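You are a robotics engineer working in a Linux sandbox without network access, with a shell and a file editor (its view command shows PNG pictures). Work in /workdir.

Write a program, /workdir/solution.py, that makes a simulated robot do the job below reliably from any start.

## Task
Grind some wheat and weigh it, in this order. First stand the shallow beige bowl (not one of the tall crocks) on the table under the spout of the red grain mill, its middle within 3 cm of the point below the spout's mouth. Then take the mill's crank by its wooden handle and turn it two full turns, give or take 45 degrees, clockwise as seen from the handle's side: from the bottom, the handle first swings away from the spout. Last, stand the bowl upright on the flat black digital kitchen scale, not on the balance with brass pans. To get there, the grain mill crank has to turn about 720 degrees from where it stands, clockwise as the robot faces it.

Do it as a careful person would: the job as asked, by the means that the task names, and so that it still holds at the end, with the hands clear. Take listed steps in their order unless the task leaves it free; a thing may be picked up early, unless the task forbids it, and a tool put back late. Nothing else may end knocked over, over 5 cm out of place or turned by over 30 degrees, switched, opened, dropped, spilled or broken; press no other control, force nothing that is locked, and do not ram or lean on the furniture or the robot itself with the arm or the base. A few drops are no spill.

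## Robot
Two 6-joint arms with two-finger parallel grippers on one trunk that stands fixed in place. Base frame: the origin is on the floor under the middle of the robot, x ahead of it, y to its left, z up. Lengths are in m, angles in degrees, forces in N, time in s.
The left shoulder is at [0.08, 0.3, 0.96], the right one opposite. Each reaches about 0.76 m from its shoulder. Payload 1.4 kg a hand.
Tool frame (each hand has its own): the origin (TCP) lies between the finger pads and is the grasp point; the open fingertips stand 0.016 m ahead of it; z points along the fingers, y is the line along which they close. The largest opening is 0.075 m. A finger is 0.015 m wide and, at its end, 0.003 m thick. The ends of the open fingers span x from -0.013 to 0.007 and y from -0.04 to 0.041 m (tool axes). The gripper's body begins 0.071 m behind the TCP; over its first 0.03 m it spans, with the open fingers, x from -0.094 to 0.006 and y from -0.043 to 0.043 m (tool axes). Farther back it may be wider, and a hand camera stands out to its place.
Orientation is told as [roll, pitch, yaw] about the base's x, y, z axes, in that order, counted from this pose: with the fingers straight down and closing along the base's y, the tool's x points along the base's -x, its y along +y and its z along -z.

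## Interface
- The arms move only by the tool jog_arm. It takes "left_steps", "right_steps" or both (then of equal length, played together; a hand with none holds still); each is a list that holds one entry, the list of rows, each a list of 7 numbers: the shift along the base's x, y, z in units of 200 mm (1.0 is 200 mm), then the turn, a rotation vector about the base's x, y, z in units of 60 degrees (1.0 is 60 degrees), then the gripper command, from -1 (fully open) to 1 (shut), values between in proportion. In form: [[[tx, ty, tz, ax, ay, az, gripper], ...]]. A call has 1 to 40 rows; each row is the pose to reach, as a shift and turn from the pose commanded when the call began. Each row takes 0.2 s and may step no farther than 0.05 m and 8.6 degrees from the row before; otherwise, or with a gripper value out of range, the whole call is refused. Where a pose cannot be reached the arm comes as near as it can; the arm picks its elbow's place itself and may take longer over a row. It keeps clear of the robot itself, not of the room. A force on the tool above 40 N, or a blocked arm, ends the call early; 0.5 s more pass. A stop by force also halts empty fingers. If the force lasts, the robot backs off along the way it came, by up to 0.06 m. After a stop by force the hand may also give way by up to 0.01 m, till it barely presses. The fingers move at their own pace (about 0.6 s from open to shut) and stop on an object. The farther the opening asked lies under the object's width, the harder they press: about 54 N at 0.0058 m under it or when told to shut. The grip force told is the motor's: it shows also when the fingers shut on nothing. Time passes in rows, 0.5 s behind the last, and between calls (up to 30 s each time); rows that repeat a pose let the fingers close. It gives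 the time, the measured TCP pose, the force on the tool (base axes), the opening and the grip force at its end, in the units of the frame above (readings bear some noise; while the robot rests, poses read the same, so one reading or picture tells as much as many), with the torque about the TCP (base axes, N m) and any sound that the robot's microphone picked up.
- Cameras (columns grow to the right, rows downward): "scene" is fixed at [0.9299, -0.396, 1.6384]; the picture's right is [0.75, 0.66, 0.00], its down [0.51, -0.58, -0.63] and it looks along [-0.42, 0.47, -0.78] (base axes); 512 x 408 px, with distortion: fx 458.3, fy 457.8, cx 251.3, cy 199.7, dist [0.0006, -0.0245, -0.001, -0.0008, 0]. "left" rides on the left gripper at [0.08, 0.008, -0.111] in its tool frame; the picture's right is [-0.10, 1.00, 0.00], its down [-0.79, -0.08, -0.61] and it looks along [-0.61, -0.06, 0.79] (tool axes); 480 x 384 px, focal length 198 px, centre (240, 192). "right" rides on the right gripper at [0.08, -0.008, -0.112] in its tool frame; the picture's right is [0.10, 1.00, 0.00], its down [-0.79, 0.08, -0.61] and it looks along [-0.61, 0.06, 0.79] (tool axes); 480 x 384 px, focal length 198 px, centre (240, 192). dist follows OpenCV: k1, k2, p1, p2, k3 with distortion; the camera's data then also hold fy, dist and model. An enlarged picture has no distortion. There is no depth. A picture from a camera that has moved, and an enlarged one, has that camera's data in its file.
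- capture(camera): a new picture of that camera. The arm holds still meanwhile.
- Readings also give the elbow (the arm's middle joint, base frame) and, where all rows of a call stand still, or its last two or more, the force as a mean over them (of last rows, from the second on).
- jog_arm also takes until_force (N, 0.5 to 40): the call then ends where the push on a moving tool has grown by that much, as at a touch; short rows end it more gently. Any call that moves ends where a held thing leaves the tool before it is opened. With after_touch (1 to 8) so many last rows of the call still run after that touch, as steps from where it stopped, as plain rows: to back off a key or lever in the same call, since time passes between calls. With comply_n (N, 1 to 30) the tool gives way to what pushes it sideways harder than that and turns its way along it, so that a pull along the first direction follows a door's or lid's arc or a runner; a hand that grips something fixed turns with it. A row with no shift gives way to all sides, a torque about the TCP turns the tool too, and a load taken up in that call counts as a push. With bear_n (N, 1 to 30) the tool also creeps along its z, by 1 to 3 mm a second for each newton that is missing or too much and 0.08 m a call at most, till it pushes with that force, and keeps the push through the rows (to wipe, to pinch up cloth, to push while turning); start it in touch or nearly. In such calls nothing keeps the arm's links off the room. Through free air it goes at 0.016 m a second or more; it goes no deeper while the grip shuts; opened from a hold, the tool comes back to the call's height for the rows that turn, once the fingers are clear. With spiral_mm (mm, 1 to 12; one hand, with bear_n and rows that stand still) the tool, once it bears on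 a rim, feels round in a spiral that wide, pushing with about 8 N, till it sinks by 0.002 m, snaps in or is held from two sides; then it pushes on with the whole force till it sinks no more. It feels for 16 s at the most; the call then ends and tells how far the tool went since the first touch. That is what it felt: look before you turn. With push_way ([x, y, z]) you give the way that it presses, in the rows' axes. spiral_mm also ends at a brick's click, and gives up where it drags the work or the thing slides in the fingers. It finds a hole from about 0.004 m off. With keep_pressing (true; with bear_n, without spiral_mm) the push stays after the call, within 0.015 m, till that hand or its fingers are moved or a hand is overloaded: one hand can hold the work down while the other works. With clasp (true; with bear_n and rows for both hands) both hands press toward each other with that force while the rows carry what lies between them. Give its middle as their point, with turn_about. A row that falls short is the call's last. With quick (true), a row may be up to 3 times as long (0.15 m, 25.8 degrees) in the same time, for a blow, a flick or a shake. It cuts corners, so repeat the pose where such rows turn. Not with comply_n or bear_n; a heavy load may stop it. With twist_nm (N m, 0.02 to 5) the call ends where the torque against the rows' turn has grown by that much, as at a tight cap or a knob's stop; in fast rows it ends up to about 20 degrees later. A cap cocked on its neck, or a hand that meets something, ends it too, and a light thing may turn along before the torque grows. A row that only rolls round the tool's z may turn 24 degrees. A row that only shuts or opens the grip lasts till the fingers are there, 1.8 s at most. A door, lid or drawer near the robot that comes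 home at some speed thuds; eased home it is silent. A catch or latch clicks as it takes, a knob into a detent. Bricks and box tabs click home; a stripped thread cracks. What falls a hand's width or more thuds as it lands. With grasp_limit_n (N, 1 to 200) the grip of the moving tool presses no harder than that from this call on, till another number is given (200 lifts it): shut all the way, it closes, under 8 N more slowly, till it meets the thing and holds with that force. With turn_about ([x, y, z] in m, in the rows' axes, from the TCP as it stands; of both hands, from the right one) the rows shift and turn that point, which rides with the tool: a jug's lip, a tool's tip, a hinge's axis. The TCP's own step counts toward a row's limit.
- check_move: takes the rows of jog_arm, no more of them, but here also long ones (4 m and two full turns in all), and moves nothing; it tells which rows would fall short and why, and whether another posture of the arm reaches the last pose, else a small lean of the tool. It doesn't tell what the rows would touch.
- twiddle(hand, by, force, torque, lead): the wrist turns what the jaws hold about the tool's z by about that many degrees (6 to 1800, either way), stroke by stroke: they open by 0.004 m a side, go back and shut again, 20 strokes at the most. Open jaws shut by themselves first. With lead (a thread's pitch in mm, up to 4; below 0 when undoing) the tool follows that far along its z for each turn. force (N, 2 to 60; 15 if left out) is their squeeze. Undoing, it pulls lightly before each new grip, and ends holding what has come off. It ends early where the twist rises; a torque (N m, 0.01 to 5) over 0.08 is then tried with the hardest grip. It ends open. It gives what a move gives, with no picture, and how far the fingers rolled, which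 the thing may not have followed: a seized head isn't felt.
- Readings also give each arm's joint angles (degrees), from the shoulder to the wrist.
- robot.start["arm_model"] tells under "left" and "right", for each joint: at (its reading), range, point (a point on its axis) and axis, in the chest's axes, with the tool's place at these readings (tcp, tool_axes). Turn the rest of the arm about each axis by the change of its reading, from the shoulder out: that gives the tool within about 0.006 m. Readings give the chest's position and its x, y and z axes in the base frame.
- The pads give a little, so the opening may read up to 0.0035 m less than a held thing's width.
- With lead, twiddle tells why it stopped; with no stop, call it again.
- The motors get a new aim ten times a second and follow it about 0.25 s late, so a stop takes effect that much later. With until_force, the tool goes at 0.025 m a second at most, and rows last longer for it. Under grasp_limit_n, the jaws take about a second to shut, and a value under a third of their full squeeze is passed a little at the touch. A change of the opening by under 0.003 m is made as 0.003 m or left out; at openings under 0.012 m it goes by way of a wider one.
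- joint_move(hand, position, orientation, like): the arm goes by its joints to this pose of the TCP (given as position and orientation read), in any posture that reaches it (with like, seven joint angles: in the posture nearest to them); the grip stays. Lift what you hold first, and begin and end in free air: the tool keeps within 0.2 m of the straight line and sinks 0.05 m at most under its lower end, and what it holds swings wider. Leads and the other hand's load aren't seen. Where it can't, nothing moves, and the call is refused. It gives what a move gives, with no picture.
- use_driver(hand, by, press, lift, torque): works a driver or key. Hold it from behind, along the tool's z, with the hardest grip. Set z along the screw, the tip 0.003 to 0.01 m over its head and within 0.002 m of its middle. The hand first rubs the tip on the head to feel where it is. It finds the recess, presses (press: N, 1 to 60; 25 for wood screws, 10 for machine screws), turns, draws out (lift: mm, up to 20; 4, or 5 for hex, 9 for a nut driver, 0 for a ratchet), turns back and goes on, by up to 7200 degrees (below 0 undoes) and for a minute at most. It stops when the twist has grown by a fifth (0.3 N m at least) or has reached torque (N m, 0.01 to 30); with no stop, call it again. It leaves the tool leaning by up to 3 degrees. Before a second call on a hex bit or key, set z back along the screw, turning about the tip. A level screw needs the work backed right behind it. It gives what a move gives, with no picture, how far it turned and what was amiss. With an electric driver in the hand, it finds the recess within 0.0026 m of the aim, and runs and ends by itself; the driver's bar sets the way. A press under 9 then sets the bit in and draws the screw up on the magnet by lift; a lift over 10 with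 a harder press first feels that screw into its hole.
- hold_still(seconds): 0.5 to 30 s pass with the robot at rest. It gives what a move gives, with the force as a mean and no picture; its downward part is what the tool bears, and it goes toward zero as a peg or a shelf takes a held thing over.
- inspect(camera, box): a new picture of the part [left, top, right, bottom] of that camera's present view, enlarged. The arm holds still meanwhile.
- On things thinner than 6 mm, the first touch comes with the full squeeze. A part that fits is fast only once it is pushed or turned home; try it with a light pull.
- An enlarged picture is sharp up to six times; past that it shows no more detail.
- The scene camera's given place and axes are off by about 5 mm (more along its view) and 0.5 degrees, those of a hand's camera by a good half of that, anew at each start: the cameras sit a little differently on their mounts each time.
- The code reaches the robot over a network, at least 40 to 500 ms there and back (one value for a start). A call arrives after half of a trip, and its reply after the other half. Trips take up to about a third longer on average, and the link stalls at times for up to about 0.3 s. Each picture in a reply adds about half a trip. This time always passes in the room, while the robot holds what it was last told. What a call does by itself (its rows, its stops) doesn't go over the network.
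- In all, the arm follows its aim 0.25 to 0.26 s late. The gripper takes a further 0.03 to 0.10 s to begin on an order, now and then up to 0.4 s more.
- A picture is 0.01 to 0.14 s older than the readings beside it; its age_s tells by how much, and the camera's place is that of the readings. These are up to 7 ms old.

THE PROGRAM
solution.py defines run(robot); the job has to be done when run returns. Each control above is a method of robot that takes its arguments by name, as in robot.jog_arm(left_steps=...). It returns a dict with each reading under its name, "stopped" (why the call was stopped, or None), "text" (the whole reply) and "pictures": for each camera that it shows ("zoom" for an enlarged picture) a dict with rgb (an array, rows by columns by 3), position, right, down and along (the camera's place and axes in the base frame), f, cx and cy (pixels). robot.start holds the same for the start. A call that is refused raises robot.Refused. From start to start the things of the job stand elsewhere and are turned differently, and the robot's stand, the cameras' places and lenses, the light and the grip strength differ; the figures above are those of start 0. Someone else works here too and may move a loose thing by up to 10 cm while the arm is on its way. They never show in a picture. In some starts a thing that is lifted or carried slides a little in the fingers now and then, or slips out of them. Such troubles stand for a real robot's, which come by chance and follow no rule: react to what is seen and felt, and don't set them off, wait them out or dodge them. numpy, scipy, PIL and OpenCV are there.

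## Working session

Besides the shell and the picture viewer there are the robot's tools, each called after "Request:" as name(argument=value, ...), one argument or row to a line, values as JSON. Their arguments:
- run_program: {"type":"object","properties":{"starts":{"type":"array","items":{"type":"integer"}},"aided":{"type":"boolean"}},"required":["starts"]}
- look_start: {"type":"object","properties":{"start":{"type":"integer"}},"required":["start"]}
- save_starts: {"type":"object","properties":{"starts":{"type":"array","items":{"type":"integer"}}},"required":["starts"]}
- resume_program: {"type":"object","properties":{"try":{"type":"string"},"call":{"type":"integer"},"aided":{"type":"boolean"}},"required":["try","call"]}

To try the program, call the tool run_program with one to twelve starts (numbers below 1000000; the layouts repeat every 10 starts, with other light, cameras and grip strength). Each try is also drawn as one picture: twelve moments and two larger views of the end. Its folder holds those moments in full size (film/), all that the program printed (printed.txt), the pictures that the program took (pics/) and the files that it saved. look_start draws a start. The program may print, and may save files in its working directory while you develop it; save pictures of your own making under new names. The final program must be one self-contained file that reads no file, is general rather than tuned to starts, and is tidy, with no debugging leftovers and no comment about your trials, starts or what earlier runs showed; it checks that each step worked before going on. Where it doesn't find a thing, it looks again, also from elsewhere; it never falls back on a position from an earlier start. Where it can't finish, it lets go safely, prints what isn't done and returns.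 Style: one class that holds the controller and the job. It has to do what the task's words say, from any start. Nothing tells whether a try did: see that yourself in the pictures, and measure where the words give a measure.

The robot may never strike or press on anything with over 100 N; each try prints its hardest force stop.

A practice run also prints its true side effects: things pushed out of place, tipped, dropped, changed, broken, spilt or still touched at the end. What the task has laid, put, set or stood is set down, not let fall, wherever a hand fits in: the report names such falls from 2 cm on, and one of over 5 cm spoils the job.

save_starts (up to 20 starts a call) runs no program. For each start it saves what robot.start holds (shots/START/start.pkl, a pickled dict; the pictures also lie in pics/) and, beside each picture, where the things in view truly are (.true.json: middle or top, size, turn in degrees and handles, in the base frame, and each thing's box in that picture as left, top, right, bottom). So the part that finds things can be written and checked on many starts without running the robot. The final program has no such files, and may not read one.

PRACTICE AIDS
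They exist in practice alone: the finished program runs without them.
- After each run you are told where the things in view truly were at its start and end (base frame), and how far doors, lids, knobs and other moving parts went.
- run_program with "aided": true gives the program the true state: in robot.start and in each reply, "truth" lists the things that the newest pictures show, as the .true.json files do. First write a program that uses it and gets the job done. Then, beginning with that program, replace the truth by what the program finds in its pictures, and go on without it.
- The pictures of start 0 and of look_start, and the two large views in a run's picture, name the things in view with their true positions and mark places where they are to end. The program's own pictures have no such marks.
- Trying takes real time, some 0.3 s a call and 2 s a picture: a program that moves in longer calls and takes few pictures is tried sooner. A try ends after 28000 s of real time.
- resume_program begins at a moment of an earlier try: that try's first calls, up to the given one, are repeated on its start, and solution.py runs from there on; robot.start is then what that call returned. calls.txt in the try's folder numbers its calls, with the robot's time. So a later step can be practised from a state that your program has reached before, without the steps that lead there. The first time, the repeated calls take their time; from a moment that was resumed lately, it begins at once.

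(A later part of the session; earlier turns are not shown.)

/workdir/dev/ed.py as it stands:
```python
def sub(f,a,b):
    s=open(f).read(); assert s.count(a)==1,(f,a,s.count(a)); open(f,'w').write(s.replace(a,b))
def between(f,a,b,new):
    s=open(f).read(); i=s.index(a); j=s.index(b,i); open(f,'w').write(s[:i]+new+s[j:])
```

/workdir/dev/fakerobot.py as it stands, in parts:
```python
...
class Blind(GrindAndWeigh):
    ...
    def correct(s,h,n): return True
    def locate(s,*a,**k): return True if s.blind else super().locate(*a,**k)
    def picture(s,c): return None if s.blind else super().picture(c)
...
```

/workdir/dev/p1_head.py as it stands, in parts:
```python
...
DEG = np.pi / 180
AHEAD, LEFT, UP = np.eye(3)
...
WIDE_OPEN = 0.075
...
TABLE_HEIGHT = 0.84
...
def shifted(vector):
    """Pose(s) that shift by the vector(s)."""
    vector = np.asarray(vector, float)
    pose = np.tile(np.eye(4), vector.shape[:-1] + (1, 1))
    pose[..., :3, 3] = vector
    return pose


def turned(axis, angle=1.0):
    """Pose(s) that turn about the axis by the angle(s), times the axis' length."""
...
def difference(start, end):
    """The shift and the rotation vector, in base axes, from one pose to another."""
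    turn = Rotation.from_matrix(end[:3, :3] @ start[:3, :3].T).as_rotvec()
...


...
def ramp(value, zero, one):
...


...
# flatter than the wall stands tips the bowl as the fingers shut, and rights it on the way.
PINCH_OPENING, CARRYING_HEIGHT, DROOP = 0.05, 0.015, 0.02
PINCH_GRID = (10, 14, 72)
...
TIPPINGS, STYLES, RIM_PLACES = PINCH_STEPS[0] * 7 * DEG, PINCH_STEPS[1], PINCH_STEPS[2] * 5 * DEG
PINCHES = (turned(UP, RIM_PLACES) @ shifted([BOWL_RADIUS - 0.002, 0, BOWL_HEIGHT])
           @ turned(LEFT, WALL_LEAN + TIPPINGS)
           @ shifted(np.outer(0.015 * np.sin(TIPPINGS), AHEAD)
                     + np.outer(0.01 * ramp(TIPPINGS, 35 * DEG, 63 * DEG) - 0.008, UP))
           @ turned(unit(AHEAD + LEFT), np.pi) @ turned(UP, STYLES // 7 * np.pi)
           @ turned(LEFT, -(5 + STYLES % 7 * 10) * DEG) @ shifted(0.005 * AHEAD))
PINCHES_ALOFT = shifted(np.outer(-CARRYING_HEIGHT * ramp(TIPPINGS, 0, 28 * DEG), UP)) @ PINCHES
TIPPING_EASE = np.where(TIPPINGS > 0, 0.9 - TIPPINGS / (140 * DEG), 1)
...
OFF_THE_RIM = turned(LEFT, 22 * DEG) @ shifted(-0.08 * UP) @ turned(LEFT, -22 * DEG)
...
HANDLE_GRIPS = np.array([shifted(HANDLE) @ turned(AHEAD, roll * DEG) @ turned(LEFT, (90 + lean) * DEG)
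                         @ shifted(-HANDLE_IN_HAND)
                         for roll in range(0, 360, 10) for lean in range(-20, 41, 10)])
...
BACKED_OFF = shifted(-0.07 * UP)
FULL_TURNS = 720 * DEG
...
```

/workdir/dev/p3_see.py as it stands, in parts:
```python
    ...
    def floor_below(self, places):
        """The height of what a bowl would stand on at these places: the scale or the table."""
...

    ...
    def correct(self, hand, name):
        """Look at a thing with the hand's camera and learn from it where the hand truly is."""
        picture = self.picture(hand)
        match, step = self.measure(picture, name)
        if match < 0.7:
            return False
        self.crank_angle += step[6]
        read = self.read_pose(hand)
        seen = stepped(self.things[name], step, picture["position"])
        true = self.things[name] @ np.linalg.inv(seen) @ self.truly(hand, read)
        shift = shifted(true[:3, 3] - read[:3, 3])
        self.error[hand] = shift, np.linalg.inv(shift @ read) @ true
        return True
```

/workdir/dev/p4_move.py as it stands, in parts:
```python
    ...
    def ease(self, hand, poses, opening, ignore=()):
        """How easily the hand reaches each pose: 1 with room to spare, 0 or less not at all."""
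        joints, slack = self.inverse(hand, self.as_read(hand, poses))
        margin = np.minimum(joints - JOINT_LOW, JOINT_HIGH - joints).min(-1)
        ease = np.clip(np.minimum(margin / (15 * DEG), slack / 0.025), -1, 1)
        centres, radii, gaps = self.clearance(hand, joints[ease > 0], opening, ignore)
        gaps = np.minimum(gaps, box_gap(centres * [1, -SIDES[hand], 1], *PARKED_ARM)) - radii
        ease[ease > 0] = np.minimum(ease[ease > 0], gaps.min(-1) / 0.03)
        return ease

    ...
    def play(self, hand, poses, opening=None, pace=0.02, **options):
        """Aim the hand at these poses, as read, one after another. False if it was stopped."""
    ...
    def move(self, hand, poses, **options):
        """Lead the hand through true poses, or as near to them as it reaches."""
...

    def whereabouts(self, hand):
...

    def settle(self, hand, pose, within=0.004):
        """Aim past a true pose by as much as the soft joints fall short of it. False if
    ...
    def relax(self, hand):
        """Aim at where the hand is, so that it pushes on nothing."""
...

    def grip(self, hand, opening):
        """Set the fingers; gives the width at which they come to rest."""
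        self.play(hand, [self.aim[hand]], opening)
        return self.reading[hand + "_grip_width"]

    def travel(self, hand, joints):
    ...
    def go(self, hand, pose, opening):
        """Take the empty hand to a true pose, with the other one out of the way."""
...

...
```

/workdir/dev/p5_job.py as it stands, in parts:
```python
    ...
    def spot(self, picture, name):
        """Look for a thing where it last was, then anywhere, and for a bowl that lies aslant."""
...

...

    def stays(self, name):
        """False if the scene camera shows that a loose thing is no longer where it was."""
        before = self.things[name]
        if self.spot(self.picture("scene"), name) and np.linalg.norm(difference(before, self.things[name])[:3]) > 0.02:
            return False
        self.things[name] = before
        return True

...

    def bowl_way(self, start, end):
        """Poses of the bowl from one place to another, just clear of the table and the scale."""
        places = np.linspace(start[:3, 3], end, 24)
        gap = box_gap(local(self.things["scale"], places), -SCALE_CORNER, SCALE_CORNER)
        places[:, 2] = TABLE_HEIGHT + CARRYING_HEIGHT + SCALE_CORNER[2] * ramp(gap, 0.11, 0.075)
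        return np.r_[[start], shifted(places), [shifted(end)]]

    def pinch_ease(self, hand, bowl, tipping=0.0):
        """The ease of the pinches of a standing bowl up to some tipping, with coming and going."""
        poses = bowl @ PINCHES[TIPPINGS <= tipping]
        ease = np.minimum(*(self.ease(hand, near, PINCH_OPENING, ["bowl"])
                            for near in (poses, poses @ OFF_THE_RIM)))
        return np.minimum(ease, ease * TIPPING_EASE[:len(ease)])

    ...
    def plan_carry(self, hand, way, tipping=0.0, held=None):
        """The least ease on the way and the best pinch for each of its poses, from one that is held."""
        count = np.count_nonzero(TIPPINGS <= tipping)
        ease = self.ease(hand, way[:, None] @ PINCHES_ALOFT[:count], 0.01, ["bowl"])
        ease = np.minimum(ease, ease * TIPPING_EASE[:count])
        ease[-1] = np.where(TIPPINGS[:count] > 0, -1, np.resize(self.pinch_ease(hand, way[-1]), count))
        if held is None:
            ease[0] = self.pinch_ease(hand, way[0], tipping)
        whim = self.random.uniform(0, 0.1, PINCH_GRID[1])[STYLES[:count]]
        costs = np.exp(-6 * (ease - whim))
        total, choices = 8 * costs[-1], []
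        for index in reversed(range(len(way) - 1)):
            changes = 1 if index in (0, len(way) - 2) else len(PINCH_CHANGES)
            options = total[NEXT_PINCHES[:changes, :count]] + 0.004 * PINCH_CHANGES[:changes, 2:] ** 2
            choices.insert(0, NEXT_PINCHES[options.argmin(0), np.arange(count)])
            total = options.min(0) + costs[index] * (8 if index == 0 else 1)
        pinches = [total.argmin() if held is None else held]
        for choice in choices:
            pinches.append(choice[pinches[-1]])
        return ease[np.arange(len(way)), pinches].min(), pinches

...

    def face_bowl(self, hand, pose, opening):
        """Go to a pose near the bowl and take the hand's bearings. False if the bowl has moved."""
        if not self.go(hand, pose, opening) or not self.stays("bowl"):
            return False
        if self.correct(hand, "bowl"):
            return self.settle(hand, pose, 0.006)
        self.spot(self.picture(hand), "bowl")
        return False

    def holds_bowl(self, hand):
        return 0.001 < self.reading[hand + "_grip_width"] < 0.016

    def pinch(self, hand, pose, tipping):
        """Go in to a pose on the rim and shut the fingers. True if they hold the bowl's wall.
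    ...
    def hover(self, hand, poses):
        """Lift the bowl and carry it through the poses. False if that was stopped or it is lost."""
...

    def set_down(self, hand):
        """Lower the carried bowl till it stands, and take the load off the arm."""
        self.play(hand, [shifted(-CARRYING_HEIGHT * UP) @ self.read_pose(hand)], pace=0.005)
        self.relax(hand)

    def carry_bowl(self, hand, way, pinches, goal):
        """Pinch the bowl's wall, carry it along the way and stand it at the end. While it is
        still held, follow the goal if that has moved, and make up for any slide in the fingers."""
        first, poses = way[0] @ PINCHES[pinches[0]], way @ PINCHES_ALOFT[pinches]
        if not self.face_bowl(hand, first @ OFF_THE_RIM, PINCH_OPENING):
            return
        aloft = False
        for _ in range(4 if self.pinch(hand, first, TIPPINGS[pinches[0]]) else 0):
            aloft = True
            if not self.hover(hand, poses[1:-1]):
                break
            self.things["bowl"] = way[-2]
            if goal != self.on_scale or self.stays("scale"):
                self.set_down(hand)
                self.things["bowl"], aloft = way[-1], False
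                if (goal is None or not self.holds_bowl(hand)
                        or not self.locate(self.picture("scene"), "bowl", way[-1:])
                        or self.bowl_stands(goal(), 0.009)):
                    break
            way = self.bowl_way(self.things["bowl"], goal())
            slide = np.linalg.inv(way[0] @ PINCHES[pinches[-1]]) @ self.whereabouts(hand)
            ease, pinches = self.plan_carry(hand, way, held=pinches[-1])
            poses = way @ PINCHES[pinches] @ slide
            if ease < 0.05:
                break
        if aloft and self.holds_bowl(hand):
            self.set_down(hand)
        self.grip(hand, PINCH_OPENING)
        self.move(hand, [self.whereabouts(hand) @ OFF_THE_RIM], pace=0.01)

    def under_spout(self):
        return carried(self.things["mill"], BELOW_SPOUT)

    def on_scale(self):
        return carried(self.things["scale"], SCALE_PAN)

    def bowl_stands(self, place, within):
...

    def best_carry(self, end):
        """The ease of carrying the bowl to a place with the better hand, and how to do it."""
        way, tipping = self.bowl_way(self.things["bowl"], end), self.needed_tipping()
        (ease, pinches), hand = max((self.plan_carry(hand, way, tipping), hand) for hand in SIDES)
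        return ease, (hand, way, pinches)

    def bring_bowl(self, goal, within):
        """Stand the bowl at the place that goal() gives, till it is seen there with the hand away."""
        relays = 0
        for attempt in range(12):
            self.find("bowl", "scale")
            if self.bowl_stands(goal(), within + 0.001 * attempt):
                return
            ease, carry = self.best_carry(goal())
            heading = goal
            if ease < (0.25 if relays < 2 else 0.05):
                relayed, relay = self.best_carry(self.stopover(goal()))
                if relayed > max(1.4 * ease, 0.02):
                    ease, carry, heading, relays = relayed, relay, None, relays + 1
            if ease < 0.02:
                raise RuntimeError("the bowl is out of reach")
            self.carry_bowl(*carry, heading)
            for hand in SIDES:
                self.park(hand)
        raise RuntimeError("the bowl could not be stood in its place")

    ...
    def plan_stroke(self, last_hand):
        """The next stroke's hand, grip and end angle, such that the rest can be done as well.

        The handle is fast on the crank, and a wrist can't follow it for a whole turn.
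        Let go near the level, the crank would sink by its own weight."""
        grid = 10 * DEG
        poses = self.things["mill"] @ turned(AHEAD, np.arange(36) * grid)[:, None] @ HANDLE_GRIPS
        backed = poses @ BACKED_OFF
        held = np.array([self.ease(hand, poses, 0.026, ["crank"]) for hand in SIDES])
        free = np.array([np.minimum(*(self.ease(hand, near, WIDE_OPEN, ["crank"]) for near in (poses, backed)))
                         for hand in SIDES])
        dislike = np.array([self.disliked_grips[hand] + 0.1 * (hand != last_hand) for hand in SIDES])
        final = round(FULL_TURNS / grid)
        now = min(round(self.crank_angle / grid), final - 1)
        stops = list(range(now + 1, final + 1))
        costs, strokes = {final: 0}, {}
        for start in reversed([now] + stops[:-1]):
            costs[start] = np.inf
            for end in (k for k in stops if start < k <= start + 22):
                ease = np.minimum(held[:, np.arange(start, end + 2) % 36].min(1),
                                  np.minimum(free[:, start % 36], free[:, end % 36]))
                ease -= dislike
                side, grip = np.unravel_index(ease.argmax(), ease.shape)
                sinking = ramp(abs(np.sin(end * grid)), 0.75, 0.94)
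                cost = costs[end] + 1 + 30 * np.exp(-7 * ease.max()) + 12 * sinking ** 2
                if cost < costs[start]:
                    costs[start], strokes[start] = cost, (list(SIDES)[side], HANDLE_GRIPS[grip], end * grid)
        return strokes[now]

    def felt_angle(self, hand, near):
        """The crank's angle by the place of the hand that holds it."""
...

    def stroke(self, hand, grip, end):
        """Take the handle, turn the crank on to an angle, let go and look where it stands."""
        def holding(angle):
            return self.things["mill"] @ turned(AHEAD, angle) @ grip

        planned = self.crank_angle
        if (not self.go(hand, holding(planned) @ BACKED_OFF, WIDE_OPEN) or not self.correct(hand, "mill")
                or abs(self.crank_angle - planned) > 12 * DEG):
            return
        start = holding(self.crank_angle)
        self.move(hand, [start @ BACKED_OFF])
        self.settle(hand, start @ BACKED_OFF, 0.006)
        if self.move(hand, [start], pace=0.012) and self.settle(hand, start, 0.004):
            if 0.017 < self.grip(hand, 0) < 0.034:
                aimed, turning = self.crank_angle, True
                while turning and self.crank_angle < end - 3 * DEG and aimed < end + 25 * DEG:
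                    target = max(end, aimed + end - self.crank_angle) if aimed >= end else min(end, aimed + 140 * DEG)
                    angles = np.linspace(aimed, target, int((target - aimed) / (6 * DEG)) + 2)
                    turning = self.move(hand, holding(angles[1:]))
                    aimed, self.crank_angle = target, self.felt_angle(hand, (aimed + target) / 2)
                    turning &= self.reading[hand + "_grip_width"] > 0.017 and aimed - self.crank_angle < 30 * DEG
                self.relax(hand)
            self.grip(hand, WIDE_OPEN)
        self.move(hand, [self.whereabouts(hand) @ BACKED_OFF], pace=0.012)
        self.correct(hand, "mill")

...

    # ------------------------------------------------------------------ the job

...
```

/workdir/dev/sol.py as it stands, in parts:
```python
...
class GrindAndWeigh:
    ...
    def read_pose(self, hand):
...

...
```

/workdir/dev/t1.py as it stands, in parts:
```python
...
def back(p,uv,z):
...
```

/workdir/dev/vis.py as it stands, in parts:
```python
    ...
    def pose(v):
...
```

```bash
cd /workdir/dev; export OMP_NUM_THREADS=1; python3 - <<'E'
from ed import *
sub('p3_see.py','''        if match < 0.7:
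            return False''','''        if match < 0.63:
            return False''')
sub('p1_head.py','PINCH_OPENING, CARRYING_HEIGHT, DROOP = 0.05, 0.015, 0.02','PINCH_OPENING, PINCH_HEIGHT, CARRYING_HEIGHT, DROOP = 0.05, 0.054, 0.04, 0.02')
sub('p1_head.py','ramp(TIPPINGS, 0, 28 * DEG)','ramp(TIPPINGS, 0, 42 * DEG)')
sub('p4_move.py','''        """How easily the hand reaches each pose: 1 with room to spare, 0 or less not at all."""''','''        """How easily the hand reaches each pose: 1 with room to spare, 0 or less not at all.

        A pose just beyond reach keeps a little ease, for the cameras may have misjudged it."""''')
sub('p4_move.py','''        ease = np.clip(np.minimum(margin / (15 * DEG), slack / 0.025), -1, 1)
''','''        reach = np.maximum(slack / 0.025, (slack + 0.015) / 0.18)
        ease = np.clip(np.minimum(margin / (15 * DEG), reach), -1, 1)
''')
between('p5_job.py','    def stays','    # ---','''    def stays(self, name, within=0.02):
        """False if the scene camera shows that a loose thing is no longer where it was."""
        before = self.things[name]
        if self.spot(self.picture("scene"), name):
            if np.linalg.norm(difference(before, self.things[name])[:3]) > within:
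                return False
        self.things[name] = before
        return True

''')
between('p5_job.py','    def bowl_way','    def pinch_ease','''    def bowl_way(self, end):
        """Poses of the bowl from where it is to a place, high enough to pass over the scale."""
        places = np.linspace(self.things["bowl"][:3, 3], end, 24)
        places[:, 2] = TABLE_HEIGHT + CARRYING_HEIGHT
        return np.r_[[self.things["bowl"]], shifted(places), [shifted(end)]]

''')
sub('p5_job.py','''        whim = self.random.uniform(0, 0.1, PINCH_GRID[1])[STYLES[:count]]
        costs = np.exp(-6 * (ease - whim))''','''        whim = self.random.uniform(0.88, 1, PINCH_GRID[1])[STYLES[:count]]
        costs = np.exp(-6 * ease * whim)''')
between('p5_job.py','    def face_bowl','    def holds_bowl','''    def face_bowl(self, hand, pose):
        """Go to a pose near the bowl and take the hand's bearings. False if the bowl has moved."""
        if not self.go(hand, pose, PINCH_OPENING) or not self.stays("bowl"):
            return False
        if self.correct(hand, "bowl"):
            return self.settle(hand, pose, 0.006)
        self.spot(self.picture(hand), "bowl")
        return False

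''')
between('p5_job.py','    def set_down','    def under_spout','''    def set_down(self, hand):
        """Lower the carried bowl till it stands, and take the load off the arm."""
        floor = self.floor_below(self.things["bowl"][:3, 3])
        descent = self.whereabouts(hand)[2, 3] - floor - PINCH_HEIGHT
        self.play(hand, [shifted(-descent * UP) @ self.read_pose(hand)], pace=0.005)
        self.relax(hand)

    def deliver(self, hand, way, pinches, goal):
        """Carry the held bowl along the way and stand it at the end. Before letting go, make up
        for any slide in the fingers. Follow a scale that has moved, or else take the bowl back."""
        slide = np.eye(4)
        for _ in range(4):
            if not self.hover(hand, (way @ PINCHES_ALOFT[pinches] @ slide)[1:-1]):
                break
            self.things["bowl"] = way[-2]
            moved = goal == self.on_scale and not self.stays("scale")
            if not moved:
                self.set_down(hand)
                self.things["bowl"] = way[-1]
                if (goal is None or not self.holds_bowl(hand)
                        or not self.locate(self.picture("scene"), "bowl", way[-1:])
                        or self.bowl_stands(goal(), 0.009)):
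                    return
            slide = np.linalg.inv(self.things["bowl"] @ PINCHES[pinches[-1]]) @ self.whereabouts(hand)
            onward = self.bowl_way(goal())
            ease, following = self.plan_carry(hand, onward, held=pinches[-1])
            if ease > 0.1:
                way, pinches = onward, following
            elif moved:
                way, pinches, goal = way[::-1], pinches[::-1], None
            else:
                return
        if self.holds_bowl(hand):
            self.set_down(hand)

    def carry_bowl(self, hand, way, pinches, goal):
        """Pinch the bowl's wall, take the bowl along the way and let go."""
        first = way[0] @ PINCHES[pinches[0]]
        if self.face_bowl(hand, first @ OFF_THE_RIM):
            if self.pinch(hand, first, TIPPINGS[pinches[0]]):
                self.deliver(hand, way, pinches, goal)
            self.grip(hand, PINCH_OPENING)
            self.move(hand, [self.whereabouts(hand) @ OFF_THE_RIM], pace=0.01)

''')
sub('p5_job.py','self.bowl_way(self.things["bowl"], end), self.needed','self.bowl_way(end), self.needed')
sub('p5_job.py','''                if relayed > max(1.4 * ease, 0.02):''','''                if relayed > max(1.4 * ease, 0):''')
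sub('p5_job.py','''            if ease < 0.02:
''','''            if ease <= 0:
''')
between('p5_job.py','    def stroke(self','    # ------------------------------------------------------------------ the job','''    def holding(self, grip, angle):
        """The hand's pose(s) with this grip of the handle when the crank is at the angle(s)."""
        return self.things["mill"] @ turned(AHEAD, angle) @ grip

    def wind(self, hand, grip, end):
        """Lead the held handle round till the crank is felt to be at an angle, or doesn't follow."""
        aimed, turning = self.crank_angle, True
        while turning and self.crank_angle < end - 3 * DEG and aimed < end + 25 * DEG:
            if aimed < end:
                target = min(end, aimed + 140 * DEG)
            else:
                target = aimed + end - self.crank_angle
            angles = np.linspace(aimed, target, int((target - aimed) / (6 * DEG)) + 2)
            turning = self.move(hand, self.holding(grip, angles[1:]))
            aimed, self.crank_angle = target, self.felt_angle(hand, (aimed + target) / 2)
            turning &= self.holds_handle(hand) and aimed - self.crank_angle < 30 * DEG

    def holds_handle(self, hand):
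        return 0.017 < self.reading[hand + "_grip_width"] < 0.034

    def stroke(self, hand, grip, end):
        """Take the handle, turn the crank on to an angle, let go and look where it stands."""
        start = self.holding(grip, self.crank_angle)
        self.move(hand, [start @ BACKED_OFF])
        self.settle(hand, start @ BACKED_OFF, 0.006)
        if self.move(hand, [start], pace=0.012) and self.settle(hand, start):
            self.grip(hand, 0)
            if self.holds_handle(hand):
                self.wind(hand, grip, end)
                self.relax(hand)
            self.grip(hand, WIDE_OPEN)
        self.move(hand, [self.whereabouts(hand) @ BACKED_OFF], pace=0.012)
        self.correct(hand, "mill")

    def grind(self):
        """Turn the crank twice round, stroke by stroke, with the bowl under the spout."""
        hand = "left"
        for _ in range(30):
            before = self.crank_angle
            if before > FULL_TURNS - 15 * DEG:
                return
            hand, grip, end = self.plan_stroke(hand)
            arrived = self.go(hand, self.holding(grip, before) @ BACKED_OFF, WIDE_OPEN)
            if not self.stays("bowl", 0.008):
                self.bring_bowl(self.under_spout, 0.013)
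                continue
            if arrived and self.correct(hand, "mill") and abs(self.crank_angle - before) < 12 * DEG:
                self.stroke(hand, grip, end)
            if self.crank_angle < (before + end) / 2:
                alike = np.einsum("gij,ij->g", HANDLE_GRIPS[:, :3, :3], grip[:3, :3]) > 2.7
                self.disliked_grips[hand] += 0.2 * alike
        raise RuntimeError("the crank could not be turned all the way")

''')
sub('p5_job.py','''        self.play(hand, [self.aim[hand]], opening)''','''XX''') if False else None
sub('p4_move.py','''        """Set the fingers; gives the width at which they come to rest."""
        self.play(hand, [self.aim[hand]], opening)
        return self.reading[hand + "_grip_width"]
''','''        self.play(hand, [self.aim[hand]], opening)
''')
sub('p5_job.py','''        poses = self.things["mill"] @ turned(AHEAD, np.arange(36) * grid)[:, None] @ HANDLE_GRIPS
''','''        poses = self.holding(HANDLE_GRIPS, np.arange(36)[:, None] * grid)
''')
E
./build.sh; time python3 fakerobot.py 'range(10)' | grep -v "^The wheat"
```

```text
multiprocessing.pool.RemoteTraceback: 
"""
Traceback (most recent call last):
  File "/workdir/dev/fakerobot.py", line 39, in one
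    t=time.time();f=Fake(i);j=f.job=Blind(f);j.say=[];j.work();print(i,' '.join(j.say),'rows',f.rows,'calls',f.calls,f'{time.time()-t:.0f}s',flush=True)
                                                      ~~~~~~^^
  File "/workdir/dev/sol.py", line 1149, in work
    step()
    ~~~~^^
  File "/workdir/dev/sol.py", line 1114, in grind
    if not self.stays("bowl", 0.008):
           ~~~~~~~~~~^^^^^^^^^^^^^^^
TypeError: Blind.stays() takes 2 positional arguments but 3 were given
"""

The above exception was the direct cause of the following exception:

Traceback (most recent call last):
  File "/workdir/dev/fakerobot.py", line 42, in <module>
    Pool(2).map(one,eval(sys.argv[1]),1)
    ~~~~~~~~~~~^^^^^^^^^^^^^^^^^^^^^^^^^
TypeError: Blind.stays() takes 2 positional arguments but 3 were given

real	0m21.225s
user	0m38.875s
sys	0m1.395s
```

```bash
cd /workdir/dev; ls; cat build.sh dev.sh; cat sol.py | wc -l; cat fakerobot.py
```

```text
__pycache__
bak1
base.py
base2.py
build.sh
cal.pkl
dev.sh
e1.py
e2.py
ed.py
fakerobot.py
kin.py
millfit.py
mk.sh
mont.py
old_p5.txt
p1_head.py
p2_arm.py
p3_see.py
p4_move.py
p5_job.py
plan.py
replay.py
sol.py
t1.py
t10.py
t11.py
t12.py
t13.py
t14.py
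t15.py
t16.py
t17.py
t18.py
t19.py
t2.py
t20.py
t21.py
t22.py
t23.py
t24.py
t3.py
t4.py
t5.py
t6.py
t7.py
t8.py
t9.py
tri.py
view.py
vis.py
wrap.py
x1.py
x2.py
x3.py
#!/bin/bash
cd /workdir/dev; cat p[0-9]_*.py > sol.py; python3 -m py_compile sol.py
#!/bin/bash
cd /workdir/dev; ./build.sh; cat sol.py wrap.py $1 > ../solution.py; python3 -m py_compile ../solution.py
1158
# kinematic stand-in: checks plans and code paths offline (pictures are replaced by perfect knowledge)
import sys,pickle,time
from sol import *
from plan import layout
class Fake:
    Refused=ValueError
    def __init__(s,i):
        s.start=pickle.load(open(f'../shots/{i}/start.pkl','rb'));s.rep=dict(s.start);s.rows=0;s.calls=0
        j=GrindAndWeigh(s);s.pose=dict(j.aim)
    def capture(s,camera): return s.start
    def jog_arm(s,**kw):
        h='left' if 'left_steps' in kw else 'right';rows=np.array(kw[h+'_steps'][0]);s.rows+=len(rows);s.calls+=1
        P=[stepped(s.pose[h],r[:6]*ROW_UNITS) for r in rows];s.pose[h]=P[-1];q,sl=GrindAndWeigh.inverse(h,np.array(P))
        if sl.min()<0 or (q<JOINT_LOW-2*DEG).any() or (q>JOINT_HIGH+2*DEG).any(): print('   LIMIT',sl.min())
        r=s.rep=dict(s.rep,stopped=None);r[h+'_position']=P[-1][:3,3];r[h+'_orientation']=Rotation.from_matrix(P[-1][:3,:3]@FINGERS_DOWN).as_euler('xyz',degrees=True)
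        r[h+'_joint angles']=np.insert(q[-1]/DEG,2,0);w=(1-rows[-1,6])/2*.075
        r[h+'_grip_width']=w if w>0 else (0.024 if local(s.job.things['mill'],P[-1][:3,3])[0]<0 else 0.004);return r
class Blind(GrindAndWeigh):
    blind=False
    def find(s,*n):
        if not s.blind: super().find(*n)
    def stays(s,n): return True
    def correct(s,h,n): return True
    def locate(s,*a,**k): return True if s.blind else super().locate(*a,**k)
    def picture(s,c): return None if s.blind else super().picture(c)
    def find_crank(s,*a): return 0,0
    def look_around(s): super().look_around();s.blind=True
    def plan_carry(s,*a,**k):
        r=super().plan_carry(*a,**k);s.say.append(f'{a[0][0]}{r[0]:.2f}/t{TIPPINGS[r[1][0]]/DEG:.0f}s{STYLES[r[1][0]]}');return r
    def plan_stroke(s,*a):
        r=super().plan_stroke(*a);P=s.things['mill']@turned(AHEAD,np.linspace(s.crank_angle,r[2],20))@r[1];e=min(s.ease(r[0],P,.026,['crank']).min(),s.ease(r[0],P[[0,-1]]@BACKED_OFF,.075,['crank']).min());s.say.append(f'{r[0][0]}>{r[2]/DEG:.0f}({e:.2f})');return r
    def stopover(s,*a):
        r=super().stopover(*a);s.say.append('relay');return r
    def route(s,*a):
        t=time.time();r=super().route(*a)
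        if r is None or time.time()-t>2: s.say.append(f'ROUTE {a[0]} {r is not None} {time.time()-t:.1f}')
        return r
def one(i):
    t=time.time();f=Fake(i);j=f.job=Blind(f);j.say=[];j.work();print(i,' '.join(j.say),'rows',f.rows,'calls',f.calls,f'{time.time()-t:.0f}s',flush=True)
if __name__=='__main__':
    from multiprocessing import Pool
    Pool(2).map(one,eval(sys.argv[1]),1)
```

```bash
cd /workdir/dev; cat p1_head.py p2_arm.py
```

```text
"""Grind wheat and weigh it: bowl under the spout, two turns of the crank, bowl onto the scale.

Poses are 4 x 4 matrices, lengths metres, angles radians. Things are found by fitting their
outlines to the scene camera's picture. Before each grip the same fit in the hand's own camera
tells how far the hand truly is from where it is read.
"""
import cv2
import numpy as np
from scipy.optimize import least_squares
from scipy.sparse.csgraph import dijkstra
from scipy.spatial.distance import cdist
from scipy.spatial.transform import Rotation

DEG = np.pi / 180
AHEAD, LEFT, UP = np.eye(3)
SIDES = {"left": 1, "right": -1}
OTHER = {"left": "right", "right": "left"}
ROW_UNITS = np.repeat([0.2, 60 * DEG], 3)
FINGERS_DOWN = np.diag([-1.0, 1.0, -1.0])

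# The arms.
UPPER_ARM, FOREARM, WRIST, HAND, TCP_OFFSET = 0.264, 0.2522, 0.074, 0.1664, 0.0438
ELBOW_STRAIGHT = 13.77 * DEG
JOINT_LOW = np.array([-148, -88, 2, -88, 8, -118]) * DEG
JOINT_HIGH = np.array([148, 118, 175, 88, 172, 118]) * DEG
JOINT_LEVER = np.array([0.55, 0.55, 0.45, 0.25, 0.2, 0.12])
PARKING = np.array([(-swing, lift, 75 - lift, 65, 90, 0)
                    for swing in (10, 35, 60, 85) for lift in (-30, -55)]) * DEG
LOOKOUTS = np.array([(swing, -20, 100, 84, 90, 0) for swing in (10, -25, 45)]) * DEG
WIDE_OPEN = 0.075
FINGER = np.array([(0.006, 0, 0.016), (-0.004, 0.003, 0.016), (0.002, 0, -0.07),
                   (-0.094, 0, -0.055), (0.002, 0.026, -0.052), (-0.094, 0.026, -0.055)])
PALM = np.array([(x, y, z) for x in (0, -0.094) for y in (-0.044, 0.044) for z in (-0.068, -0.11)])

# Round parts are cones: (one end, other end, their radii, which end circles show as edges).
# The mill's frame: origin on the crank's axle, x along it over the table, z up.
TABLE_HEIGHT = 0.84
AXLE_HEIGHT = 0.2
MILL_CAP = ((0.109, 0, 0), (0.117, 0, 0), (0.037, 0.037), (1, 1))
HOPPER = ((0.06, 0, 0.025), (0.06, 0, 0.1255), (0.033, 0.0603), (0, 1))
MILL_CLAMP = [((0.017, -0.029, -0.2), (0.082, 0.029, -0.191)),
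              ((0.004, -0.0135, -0.285), (0.0145, 0.0135, -0.189))]
MILL = [((-0.002, 0, 0), (0.109, 0, 0), (0.0325, 0.0325), (1, 0)), MILL_CAP,
        ((-0.024, 0, 0), (-0.002, 0, 0), (0.0085, 0.0085), (1, 0)), HOPPER,
        ((0.088, -0.0196, -0.009), (0.12, -0.09, -0.03), (0.012, 0.012), (0, 0)),
        ((0.12, -0.09, -0.03), (0.144, -0.119, -0.06), (0.012, 0.012), (0, 1)),
        ((0.045, 0, -0.19), (0.0467, 0, -0.12), (0.014, 0.014), (0, 0)),
        ((0.0467, 0, -0.12), (0.058, 0, -0.025), (0.014, 0.014), (0, 0))]
CRANK = [((-0.0814, 0, -0.12), (-0.0732, 0, -0.12), (0.0082, 0.013), (1, 1)),
         ((-0.0732, 0, -0.12), (-0.0378, 0, -0.12), (0.013, 0.012), (0, 0)),
         ((-0.0378, 0, -0.12), (-0.0186, 0, -0.12), (0.012, 0.0057), (0, 0)),
         ((-0.015, 0, 0), (-0.015, -0.016, -0.04), (0.0045, 0.0045), (0, 0)),
         ((-0.015, -0.016, -0.04), (-0.015, 0.016, -0.079), (0.0045, 0.0045), (0, 0)),
         ((-0.015, 0.016, -0.079), (-0.015, 0, -0.12), (0.0045, 0.0045), (0, 0))]
HANDLE = np.array([-0.056, 0, -0.12])
BELOW_SPOUT = np.array([0.152, -0.125, -AXLE_HEIGHT])

# The bowl's and the scale's frames stand on the table; the scale's x points to its display.
BOWL_RADIUS, BOWL_HEIGHT, WALL_LEAN = 0.075, 0.061, 15 * DEG
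BOWL_PROFILE = [(0.041, 0), (0.054, 0.01), (0.0635, 0.022), (0.0695, 0.04), (BOWL_RADIUS, 0.06)]
BOWL_BULK = [((0, 0, 0), (0, 0, BOWL_HEIGHT), (0.058, BOWL_RADIUS), (0, 0))]
SCALE_CORNER = np.array([0.11, 0.085, 0.018])
SCALE_PAN = np.array([-0.016, 0, 0.018])
SCALE_DISPLAY = np.array([0.086, -0.004, 0.018])

# Boxes to keep out of: the robot's own, and in the mill's frame the table, whatever stands at
# the back of it, and whatever adjoins its end.
TRUNK = [((-0.07, -0.45, 0), (0.16, 0.45, 0.86)), ((-0.07, -0.025, 0), (-0.02, 0.025, 2))]
SHOULDER = [((0.06, 0.3, 0.86), (0.06, 0.3, 1.0), (0.09, 0.062), (0, 0))]
PARKED_ARM = ((0, 0.13, 0.86), (0.14, 0.6, 1.3))
TABLE = ((0.015, -3, -2), (2, 0.07, -AXLE_HEIGHT))
SURROUNDINGS = [((0.49, -3, -2), (2, 3, 0.05)), ((0.15, 0.1, -2), (2, 3, 0.3))]


def unit(vector):
    return vector / np.maximum(np.linalg.norm(vector, axis=-1, keepdims=True), 1e-12)


def shifted(vector):
    """Pose(s) that shift by the vector(s)."""
    vector = np.asarray(vector, float)
    pose = np.tile(np.eye(4), vector.shape[:-1] + (1, 1))
    pose[..., :3, 3] = vector
    return pose


def turned(axis, angle=1.0):
    """Pose(s) that turn about the axis by the angle(s), times the axis' length."""
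    vector = np.multiply.outer(angle, np.asarray(axis, float))
    pose = shifted(0 * vector)
    matrices = Rotation.from_rotvec(vector.reshape(-1, 3)).as_matrix()
    pose[..., :3, :3] = matrices.reshape(vector.shape + (3,))
    return pose


def carried(pose, points):
    """Points given in the pose's frame, in the frame around it."""
    return points @ np.swapaxes(pose[..., :3, :3], -1, -2) + (
        pose[..., None, :3, 3] if pose.ndim > 2 else pose[:3, 3])


def local(pose, points):
    """Points in the pose's own frame."""
    return (points - pose[:3, 3]) @ pose[:3, :3]


def difference(start, end):
    """The shift and the rotation vector, in base axes, from one pose to another."""
    turn = Rotation.from_matrix(end[:3, :3] @ start[:3, :3].T).as_rotvec()
    return np.r_[end[:3, 3] - start[:3, 3], turn]


def stepped(pose, step, about=None):
    """The pose shifted by step[:3] and turned by step[3:] about a point (else its origin)."""
    about = pose[:3, 3] if about is None else about
    return shifted(about + step[:3]) @ turned(step[3:6]) @ shifted(-about) @ pose


def ramp(value, zero, one):
    return np.clip((value - zero) / (one - zero), 0, 1)


def ring(radius, height, count):
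    angle = np.linspace(0, 2 * np.pi, count, endpoint=False)
    return np.column_stack([radius * np.cos(angle), radius * np.sin(angle), np.full(count, height)])


def box_gap(points, low, high):
    """Signed distance of points from a box."""
    beyond = np.maximum(np.asarray(low) - points, points - np.asarray(high))
    return np.linalg.norm(np.maximum(beyond, 0), axis=-1) + np.minimum(beyond.max(-1), 0)


def cone_gap(points, cones):
    """Signed distance of points from the nearest of some cones."""
    gap = np.full(points.shape[:-1], np.inf)
    for start, end, radii, _ in cones:
        axis = np.subtract(end, start)
        length = np.linalg.norm(axis)
        offset = points - start
        along = offset @ (axis / length)
        across = np.sqrt(np.maximum((offset * offset).sum(-1) - along * along, 0))
        side = across - np.interp(along, [0, length], radii)
        cap = np.maximum(-along, along - length)
        gap = np.minimum(gap, np.minimum(np.maximum(side, cap), 0)
                         + np.hypot(np.maximum(side, 0), np.maximum(cap, 0)))
    return gap


def shadowed(points, eye, centres, radii):
    """Which points lie behind any of the balls, seen from the eye."""
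    offset = centres - points[:, None]
    along = np.einsum("pbk,pk->pb", offset, unit(eye - points))
    return ((along > 0) & (along < np.linalg.norm(eye - points, axis=1)[:, None])
            & ((offset ** 2).sum(2) - along ** 2 < radii ** 2)).any(1)


def corners(low, high):
    return np.array(np.meshgrid(*zip(low, high))).reshape(3, -1).T


def cone_points(cone):
    """Points round both ends of a cone."""
    axis = unit(np.subtract(cone[1], cone[0]))
    aside = unit(np.cross(axis, LEFT))
    out = ring(1, 0, 10) @ np.array([aside, np.cross(axis, aside), axis])
    return np.concatenate([end + radius * out for end, radius in zip(cone[:2], cone[2])])


def placed(pose, cones):
    return [(*carried(pose, np.array(cone[:2], float)), *cone[2:]) for cone in cones]


BOWL_SURFACE = np.concatenate([ring(radius, height, 72) for radius, height in BOWL_PROFILE])
SCALE_SURFACE = np.concatenate([corner + ring(0.012, 0, 16) for corner in corners(
    (0.014, 0.014, 0) - SCALE_CORNER * [1, 1, -0.2], SCALE_CORNER - (0.014, 0.014, 0.001))])

# Points that have each thing's colour, and points around it that don't.
SQUARE = ring(1, 0, 24) / abs(ring(1, 0, 24)).max(1, keepdims=True)
PROBES = {"mill": (np.concatenate([np.linspace(*MILL[k][:2], 4) for k in (0, 4, 5, 6, 7)]),
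                   np.r_[ring(0.03, 0.1, 4), ring(0.11, 0.03, 8), ring(0.08, -0.14, 8)] + 0.055 * AHEAD),
          "bowl": (np.r_[ring(0.03, BOWL_HEIGHT, 8), ring(0.062, BOWL_HEIGHT, 16)], ring(0.092, BOWL_HEIGHT, 24)),
          "scale": (np.r_[0.5 * SQUARE[::3], SQUARE] * (SCALE_CORNER - 0.015) + 0.015 * UP,
                    SQUARE * (SCALE_CORNER + 0.02) + 0.01 * UP)}

# Pinches of the bowl's wall. They differ in the place round the rim, in style (which finger is
# inside, how far the hand leans along the wall) and in tipping: a hand that has to stretch out
# flatter than the wall stands tips the bowl as the fingers shut, and rights it on the way.
PINCH_OPENING, PINCH_HEIGHT, CARRYING_HEIGHT, DROOP = 0.05, 0.054, 0.04, 0.02
PINCH_GRID = (10, 14, 72)
PINCH_STEPS = np.indices(PINCH_GRID).reshape(3, -1)
TIPPINGS, STYLES, RIM_PLACES = PINCH_STEPS[0] * 7 * DEG, PINCH_STEPS[1], PINCH_STEPS[2] * 5 * DEG
PINCHES = (turned(UP, RIM_PLACES) @ shifted([BOWL_RADIUS - 0.002, 0, BOWL_HEIGHT])
           @ turned(LEFT, WALL_LEAN + TIPPINGS)
           @ shifted(np.outer(0.015 * np.sin(TIPPINGS), AHEAD)
                     + np.outer(0.01 * ramp(TIPPINGS, 35 * DEG, 63 * DEG) - 0.008, UP))
           @ turned(unit(AHEAD + LEFT), np.pi) @ turned(UP, STYLES // 7 * np.pi)
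           @ turned(LEFT, -(5 + STYLES % 7 * 10) * DEG) @ shifted(0.005 * AHEAD))
PINCHES_ALOFT = shifted(np.outer(-CARRYING_HEIGHT * ramp(TIPPINGS, 0, 42 * DEG), UP)) @ PINCHES
TIPPING_EASE = np.where(TIPPINGS > 0, 0.9 - TIPPINGS / (140 * DEG), 1)
# The bowl is round, so the hand may swivel it as it goes: which pinches may follow on which.
PINCH_CHANGES = np.array([(-righting, 0, swivel) for righting in (0, 1) for swivel in (0, 1, -1, 2, -2)])
NEXT_PINCHES = np.ravel_multi_index(PINCH_STEPS[:, None] + PINCH_CHANGES.T[..., None], PINCH_GRID,
                                    mode=("clip", "clip", "wrap"))
# The hand comes and goes along the middle line of its three-cornered fingers.
OFF_THE_RIM = turned(LEFT, 22 * DEG) @ shifted(-0.08 * UP) @ turned(LEFT, -22 * DEG)

# Grips of the crank's handle from its free end, with the crank at the bottom.
HANDLE_IN_HAND = np.array([-0.012, 0, -0.01])
HANDLE_GRIPS = np.array([shifted(HANDLE) @ turned(AHEAD, roll * DEG) @ turned(LEFT, (90 + lean) * DEG)
                         @ shifted(-HANDLE_IN_HAND)
                         for roll in range(0, 360, 10) for lean in range(-20, 41, 10)])
HANDLE_LEANS = abs(np.arcsin(HANDLE_GRIPS[:, 0, 0]) / DEG + 20)
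BACKED_OFF = shifted(-0.07 * UP)
FULL_TURNS = 720 * DEG


class GrindAndWeigh:
    """Finds the things, plans the arms' ways and does the job."""

    def __init__(self, robot):
        self.robot = robot
        self.reading = robot.start
        self.aim = {hand: self.read_pose(hand) for hand in SIDES}
        self.opening = dict.fromkeys(SIDES, WIDE_OPEN)
        self.error = dict.fromkeys(SIDES, (np.eye(4), np.eye(4)))
        self.lead = dict.fromkeys(SIDES, np.zeros(6))
        self.things = {}
        self.scene_shift = np.zeros(3)
        self.crank_angle = 0.0
        self.beyond_scale = []
        self.disliked_grips = {hand: 0.003 * HANDLE_LEANS for hand in SIDES}
        self.parked = set()
        self.random = np.random.default_rng(0)

    # ------------------------------------------------------------------ the arms' geometry

    @staticmethod
    def forward(hand, joints):
        """The tool's pose, and shoulder, elbow, the two wrist joints and the wrist motor."""
        side = SIDES[hand]
        swing, lift, elbow, pitch, bend, roll = np.moveaxis(joints[..., None], -2, 0)
        out = AHEAD * np.cos(swing) - side * LEFT * np.sin(swing)

        def leaning(angle):
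            return out * np.sin(angle) + UP * np.cos(angle)

        shoulder = np.array([0.06, 0.3 * side, 0.96]) + 0.02 * out
        middle = shoulder + UPPER_ARM * leaning(lift)
        wrist = middle + FOREARM * leaning(lift + elbow - ELBOW_STRAIGHT)
        link, below = leaning(lift + elbow + pitch), leaning(lift + elbow + pitch + np.pi / 2)
        knuckle = wrist + WRIST * link
        z = link * np.sin(bend) - side * np.cross(UP, out) * np.cos(bend)
        x = below * np.cos(roll) - side * np.cross(z, below) * np.sin(roll)
        pose = shifted(knuckle + HAND * z + TCP_OFFSET * x)
        pose[..., :3, :3] = np.stack([x, np.cross(z, x), z], -1)
        return pose, (shoulder, middle, wrist, knuckle, knuckle - 0.06 * below)

    @staticmethod
    def inverse(hand, pose):
        """The joint angles for tool pose(s), and how much reach is left over."""
        side = SIDES[hand]
        x, z = pose[..., :3, 0], pose[..., :3, 2]
        knuckle = pose[..., :3, 3] - HAND * z - TCP_OFFSET * x - [0.06, 0.3 * side, 0.96]
        out = unit(knuckle * [1, 1, 0])
        lean = (np.arctan2((z * out).sum(-1), z[..., 2]) + np.pi / 2) % (2 * np.pi) - np.pi / 2
        far = (knuckle * out).sum(-1) - 0.02 - WRIST * np.sin(lean)
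        high = knuckle[..., 2] - WRIST * np.cos(lean)
        span = np.hypot(far, high)
        fold = np.arccos(np.clip((span ** 2 - UPPER_ARM ** 2 - FOREARM ** 2)
                                 / (2 * UPPER_ARM * FOREARM), -1, np.cos(4 * DEG)))
        lift = np.arctan2(far, high) - np.arctan2(FOREARM * np.sin(fold),
                                                  UPPER_ARM + FOREARM * np.cos(fold))
        below = out * np.cos(lean)[..., None] - UP * np.sin(lean)[..., None]
        joints = [-side * np.arctan2(out[..., 1], out[..., 0]), lift, fold + ELBOW_STRAIGHT,
                  lean - lift - fold - ELBOW_STRAIGHT,
                  np.arccos(np.clip(-side * (z * np.cross(UP, out)).sum(-1), -1, 1)),
                  -side * np.arctan2((x * np.cross(z, below)).sum(-1), (x * below).sum(-1))]
        return np.stack(joints, -1), UPPER_ARM + FOREARM - span

    def read_pose(self, hand):
        pose = shifted(self.reading[hand + "_position"])
        turn = Rotation.from_euler("xyz", self.reading[hand + "_orientation"], degrees=True)
        pose[:3, :3] = turn.as_matrix() @ FINGERS_DOWN
        return pose

    def read_joints(self, hand):
        return np.delete(self.reading[hand + "_joint angles"], 2) * DEG

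    def truly(self, hand, read):
        """Where the hand is among the things when it is read at this pose."""
        shift, turn = self.error[hand]
        return shift @ read @ turn

    def as_read(self, hand, true):
        shift, turn = self.error[hand]
        return np.linalg.inv(shift) @ true @ turn.T

    def balls(self, hand, joints, opening):
        """Centres and radii of balls that cover the arm; the last nine are its links."""
        pose, (shoulder, elbow, wrist, knuckle, motor) = self.forward(hand, joints)
        tool = [(-0.044, 0, z, 0.031) for z in (-0.1, -0.135, -0.17)]
        tool += [(x, y, -0.068, 0.016) for x in (-0.082, -0.044, -0.006) for y in (-0.03, 0, 0.03)]
        tool += [(0.085, 0, -0.115, 0.018), (0.045, 0, -0.12, 0.01), (0.01, 0, -0.12, 0.01),
                 (-0.082, 0, -0.09, 0.016)]
        finger = [(x, 0.018, -0.049, 0.011) for x in (-0.086, -0.058, -0.03, -0.002)]
        finger += [(-0.035, 0.008, -0.024, 0.008), (0, 0.008, -0.02, 0.008),
                   (-0.014, 0.003, -0.002, 0.005), (0.002, 0.001, 0.011, 0.006)]
        tool += [(x, s * (y + opening / 2), z, r) for x, y, z, r in finger for s in (1, -1)]
        tool = np.array(tool)
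        links = [motor, (wrist + motor) / 2, wrist, shoulder + 0.7 * (elbow - shoulder)]
        links += [elbow + (wrist - elbow) * part for part in (0, 0.2, 0.4, 0.6, 0.8)]
        centres = [carried(self.truly(hand, pose), tool[:, :3]),
                   np.stack(links, -2) + self.error[hand][0][:3, 3]]
        radii = np.r_[tool[:, 3], 0.038, 0.035, 0.04, 0.035, 0.05, 0.045, 0.04, 0.035, 0.035]
        return np.concatenate(centres, -2), radii

    def present_balls(self, hand):
        return self.balls(hand, self.read_joints(hand), self.opening[hand])
```

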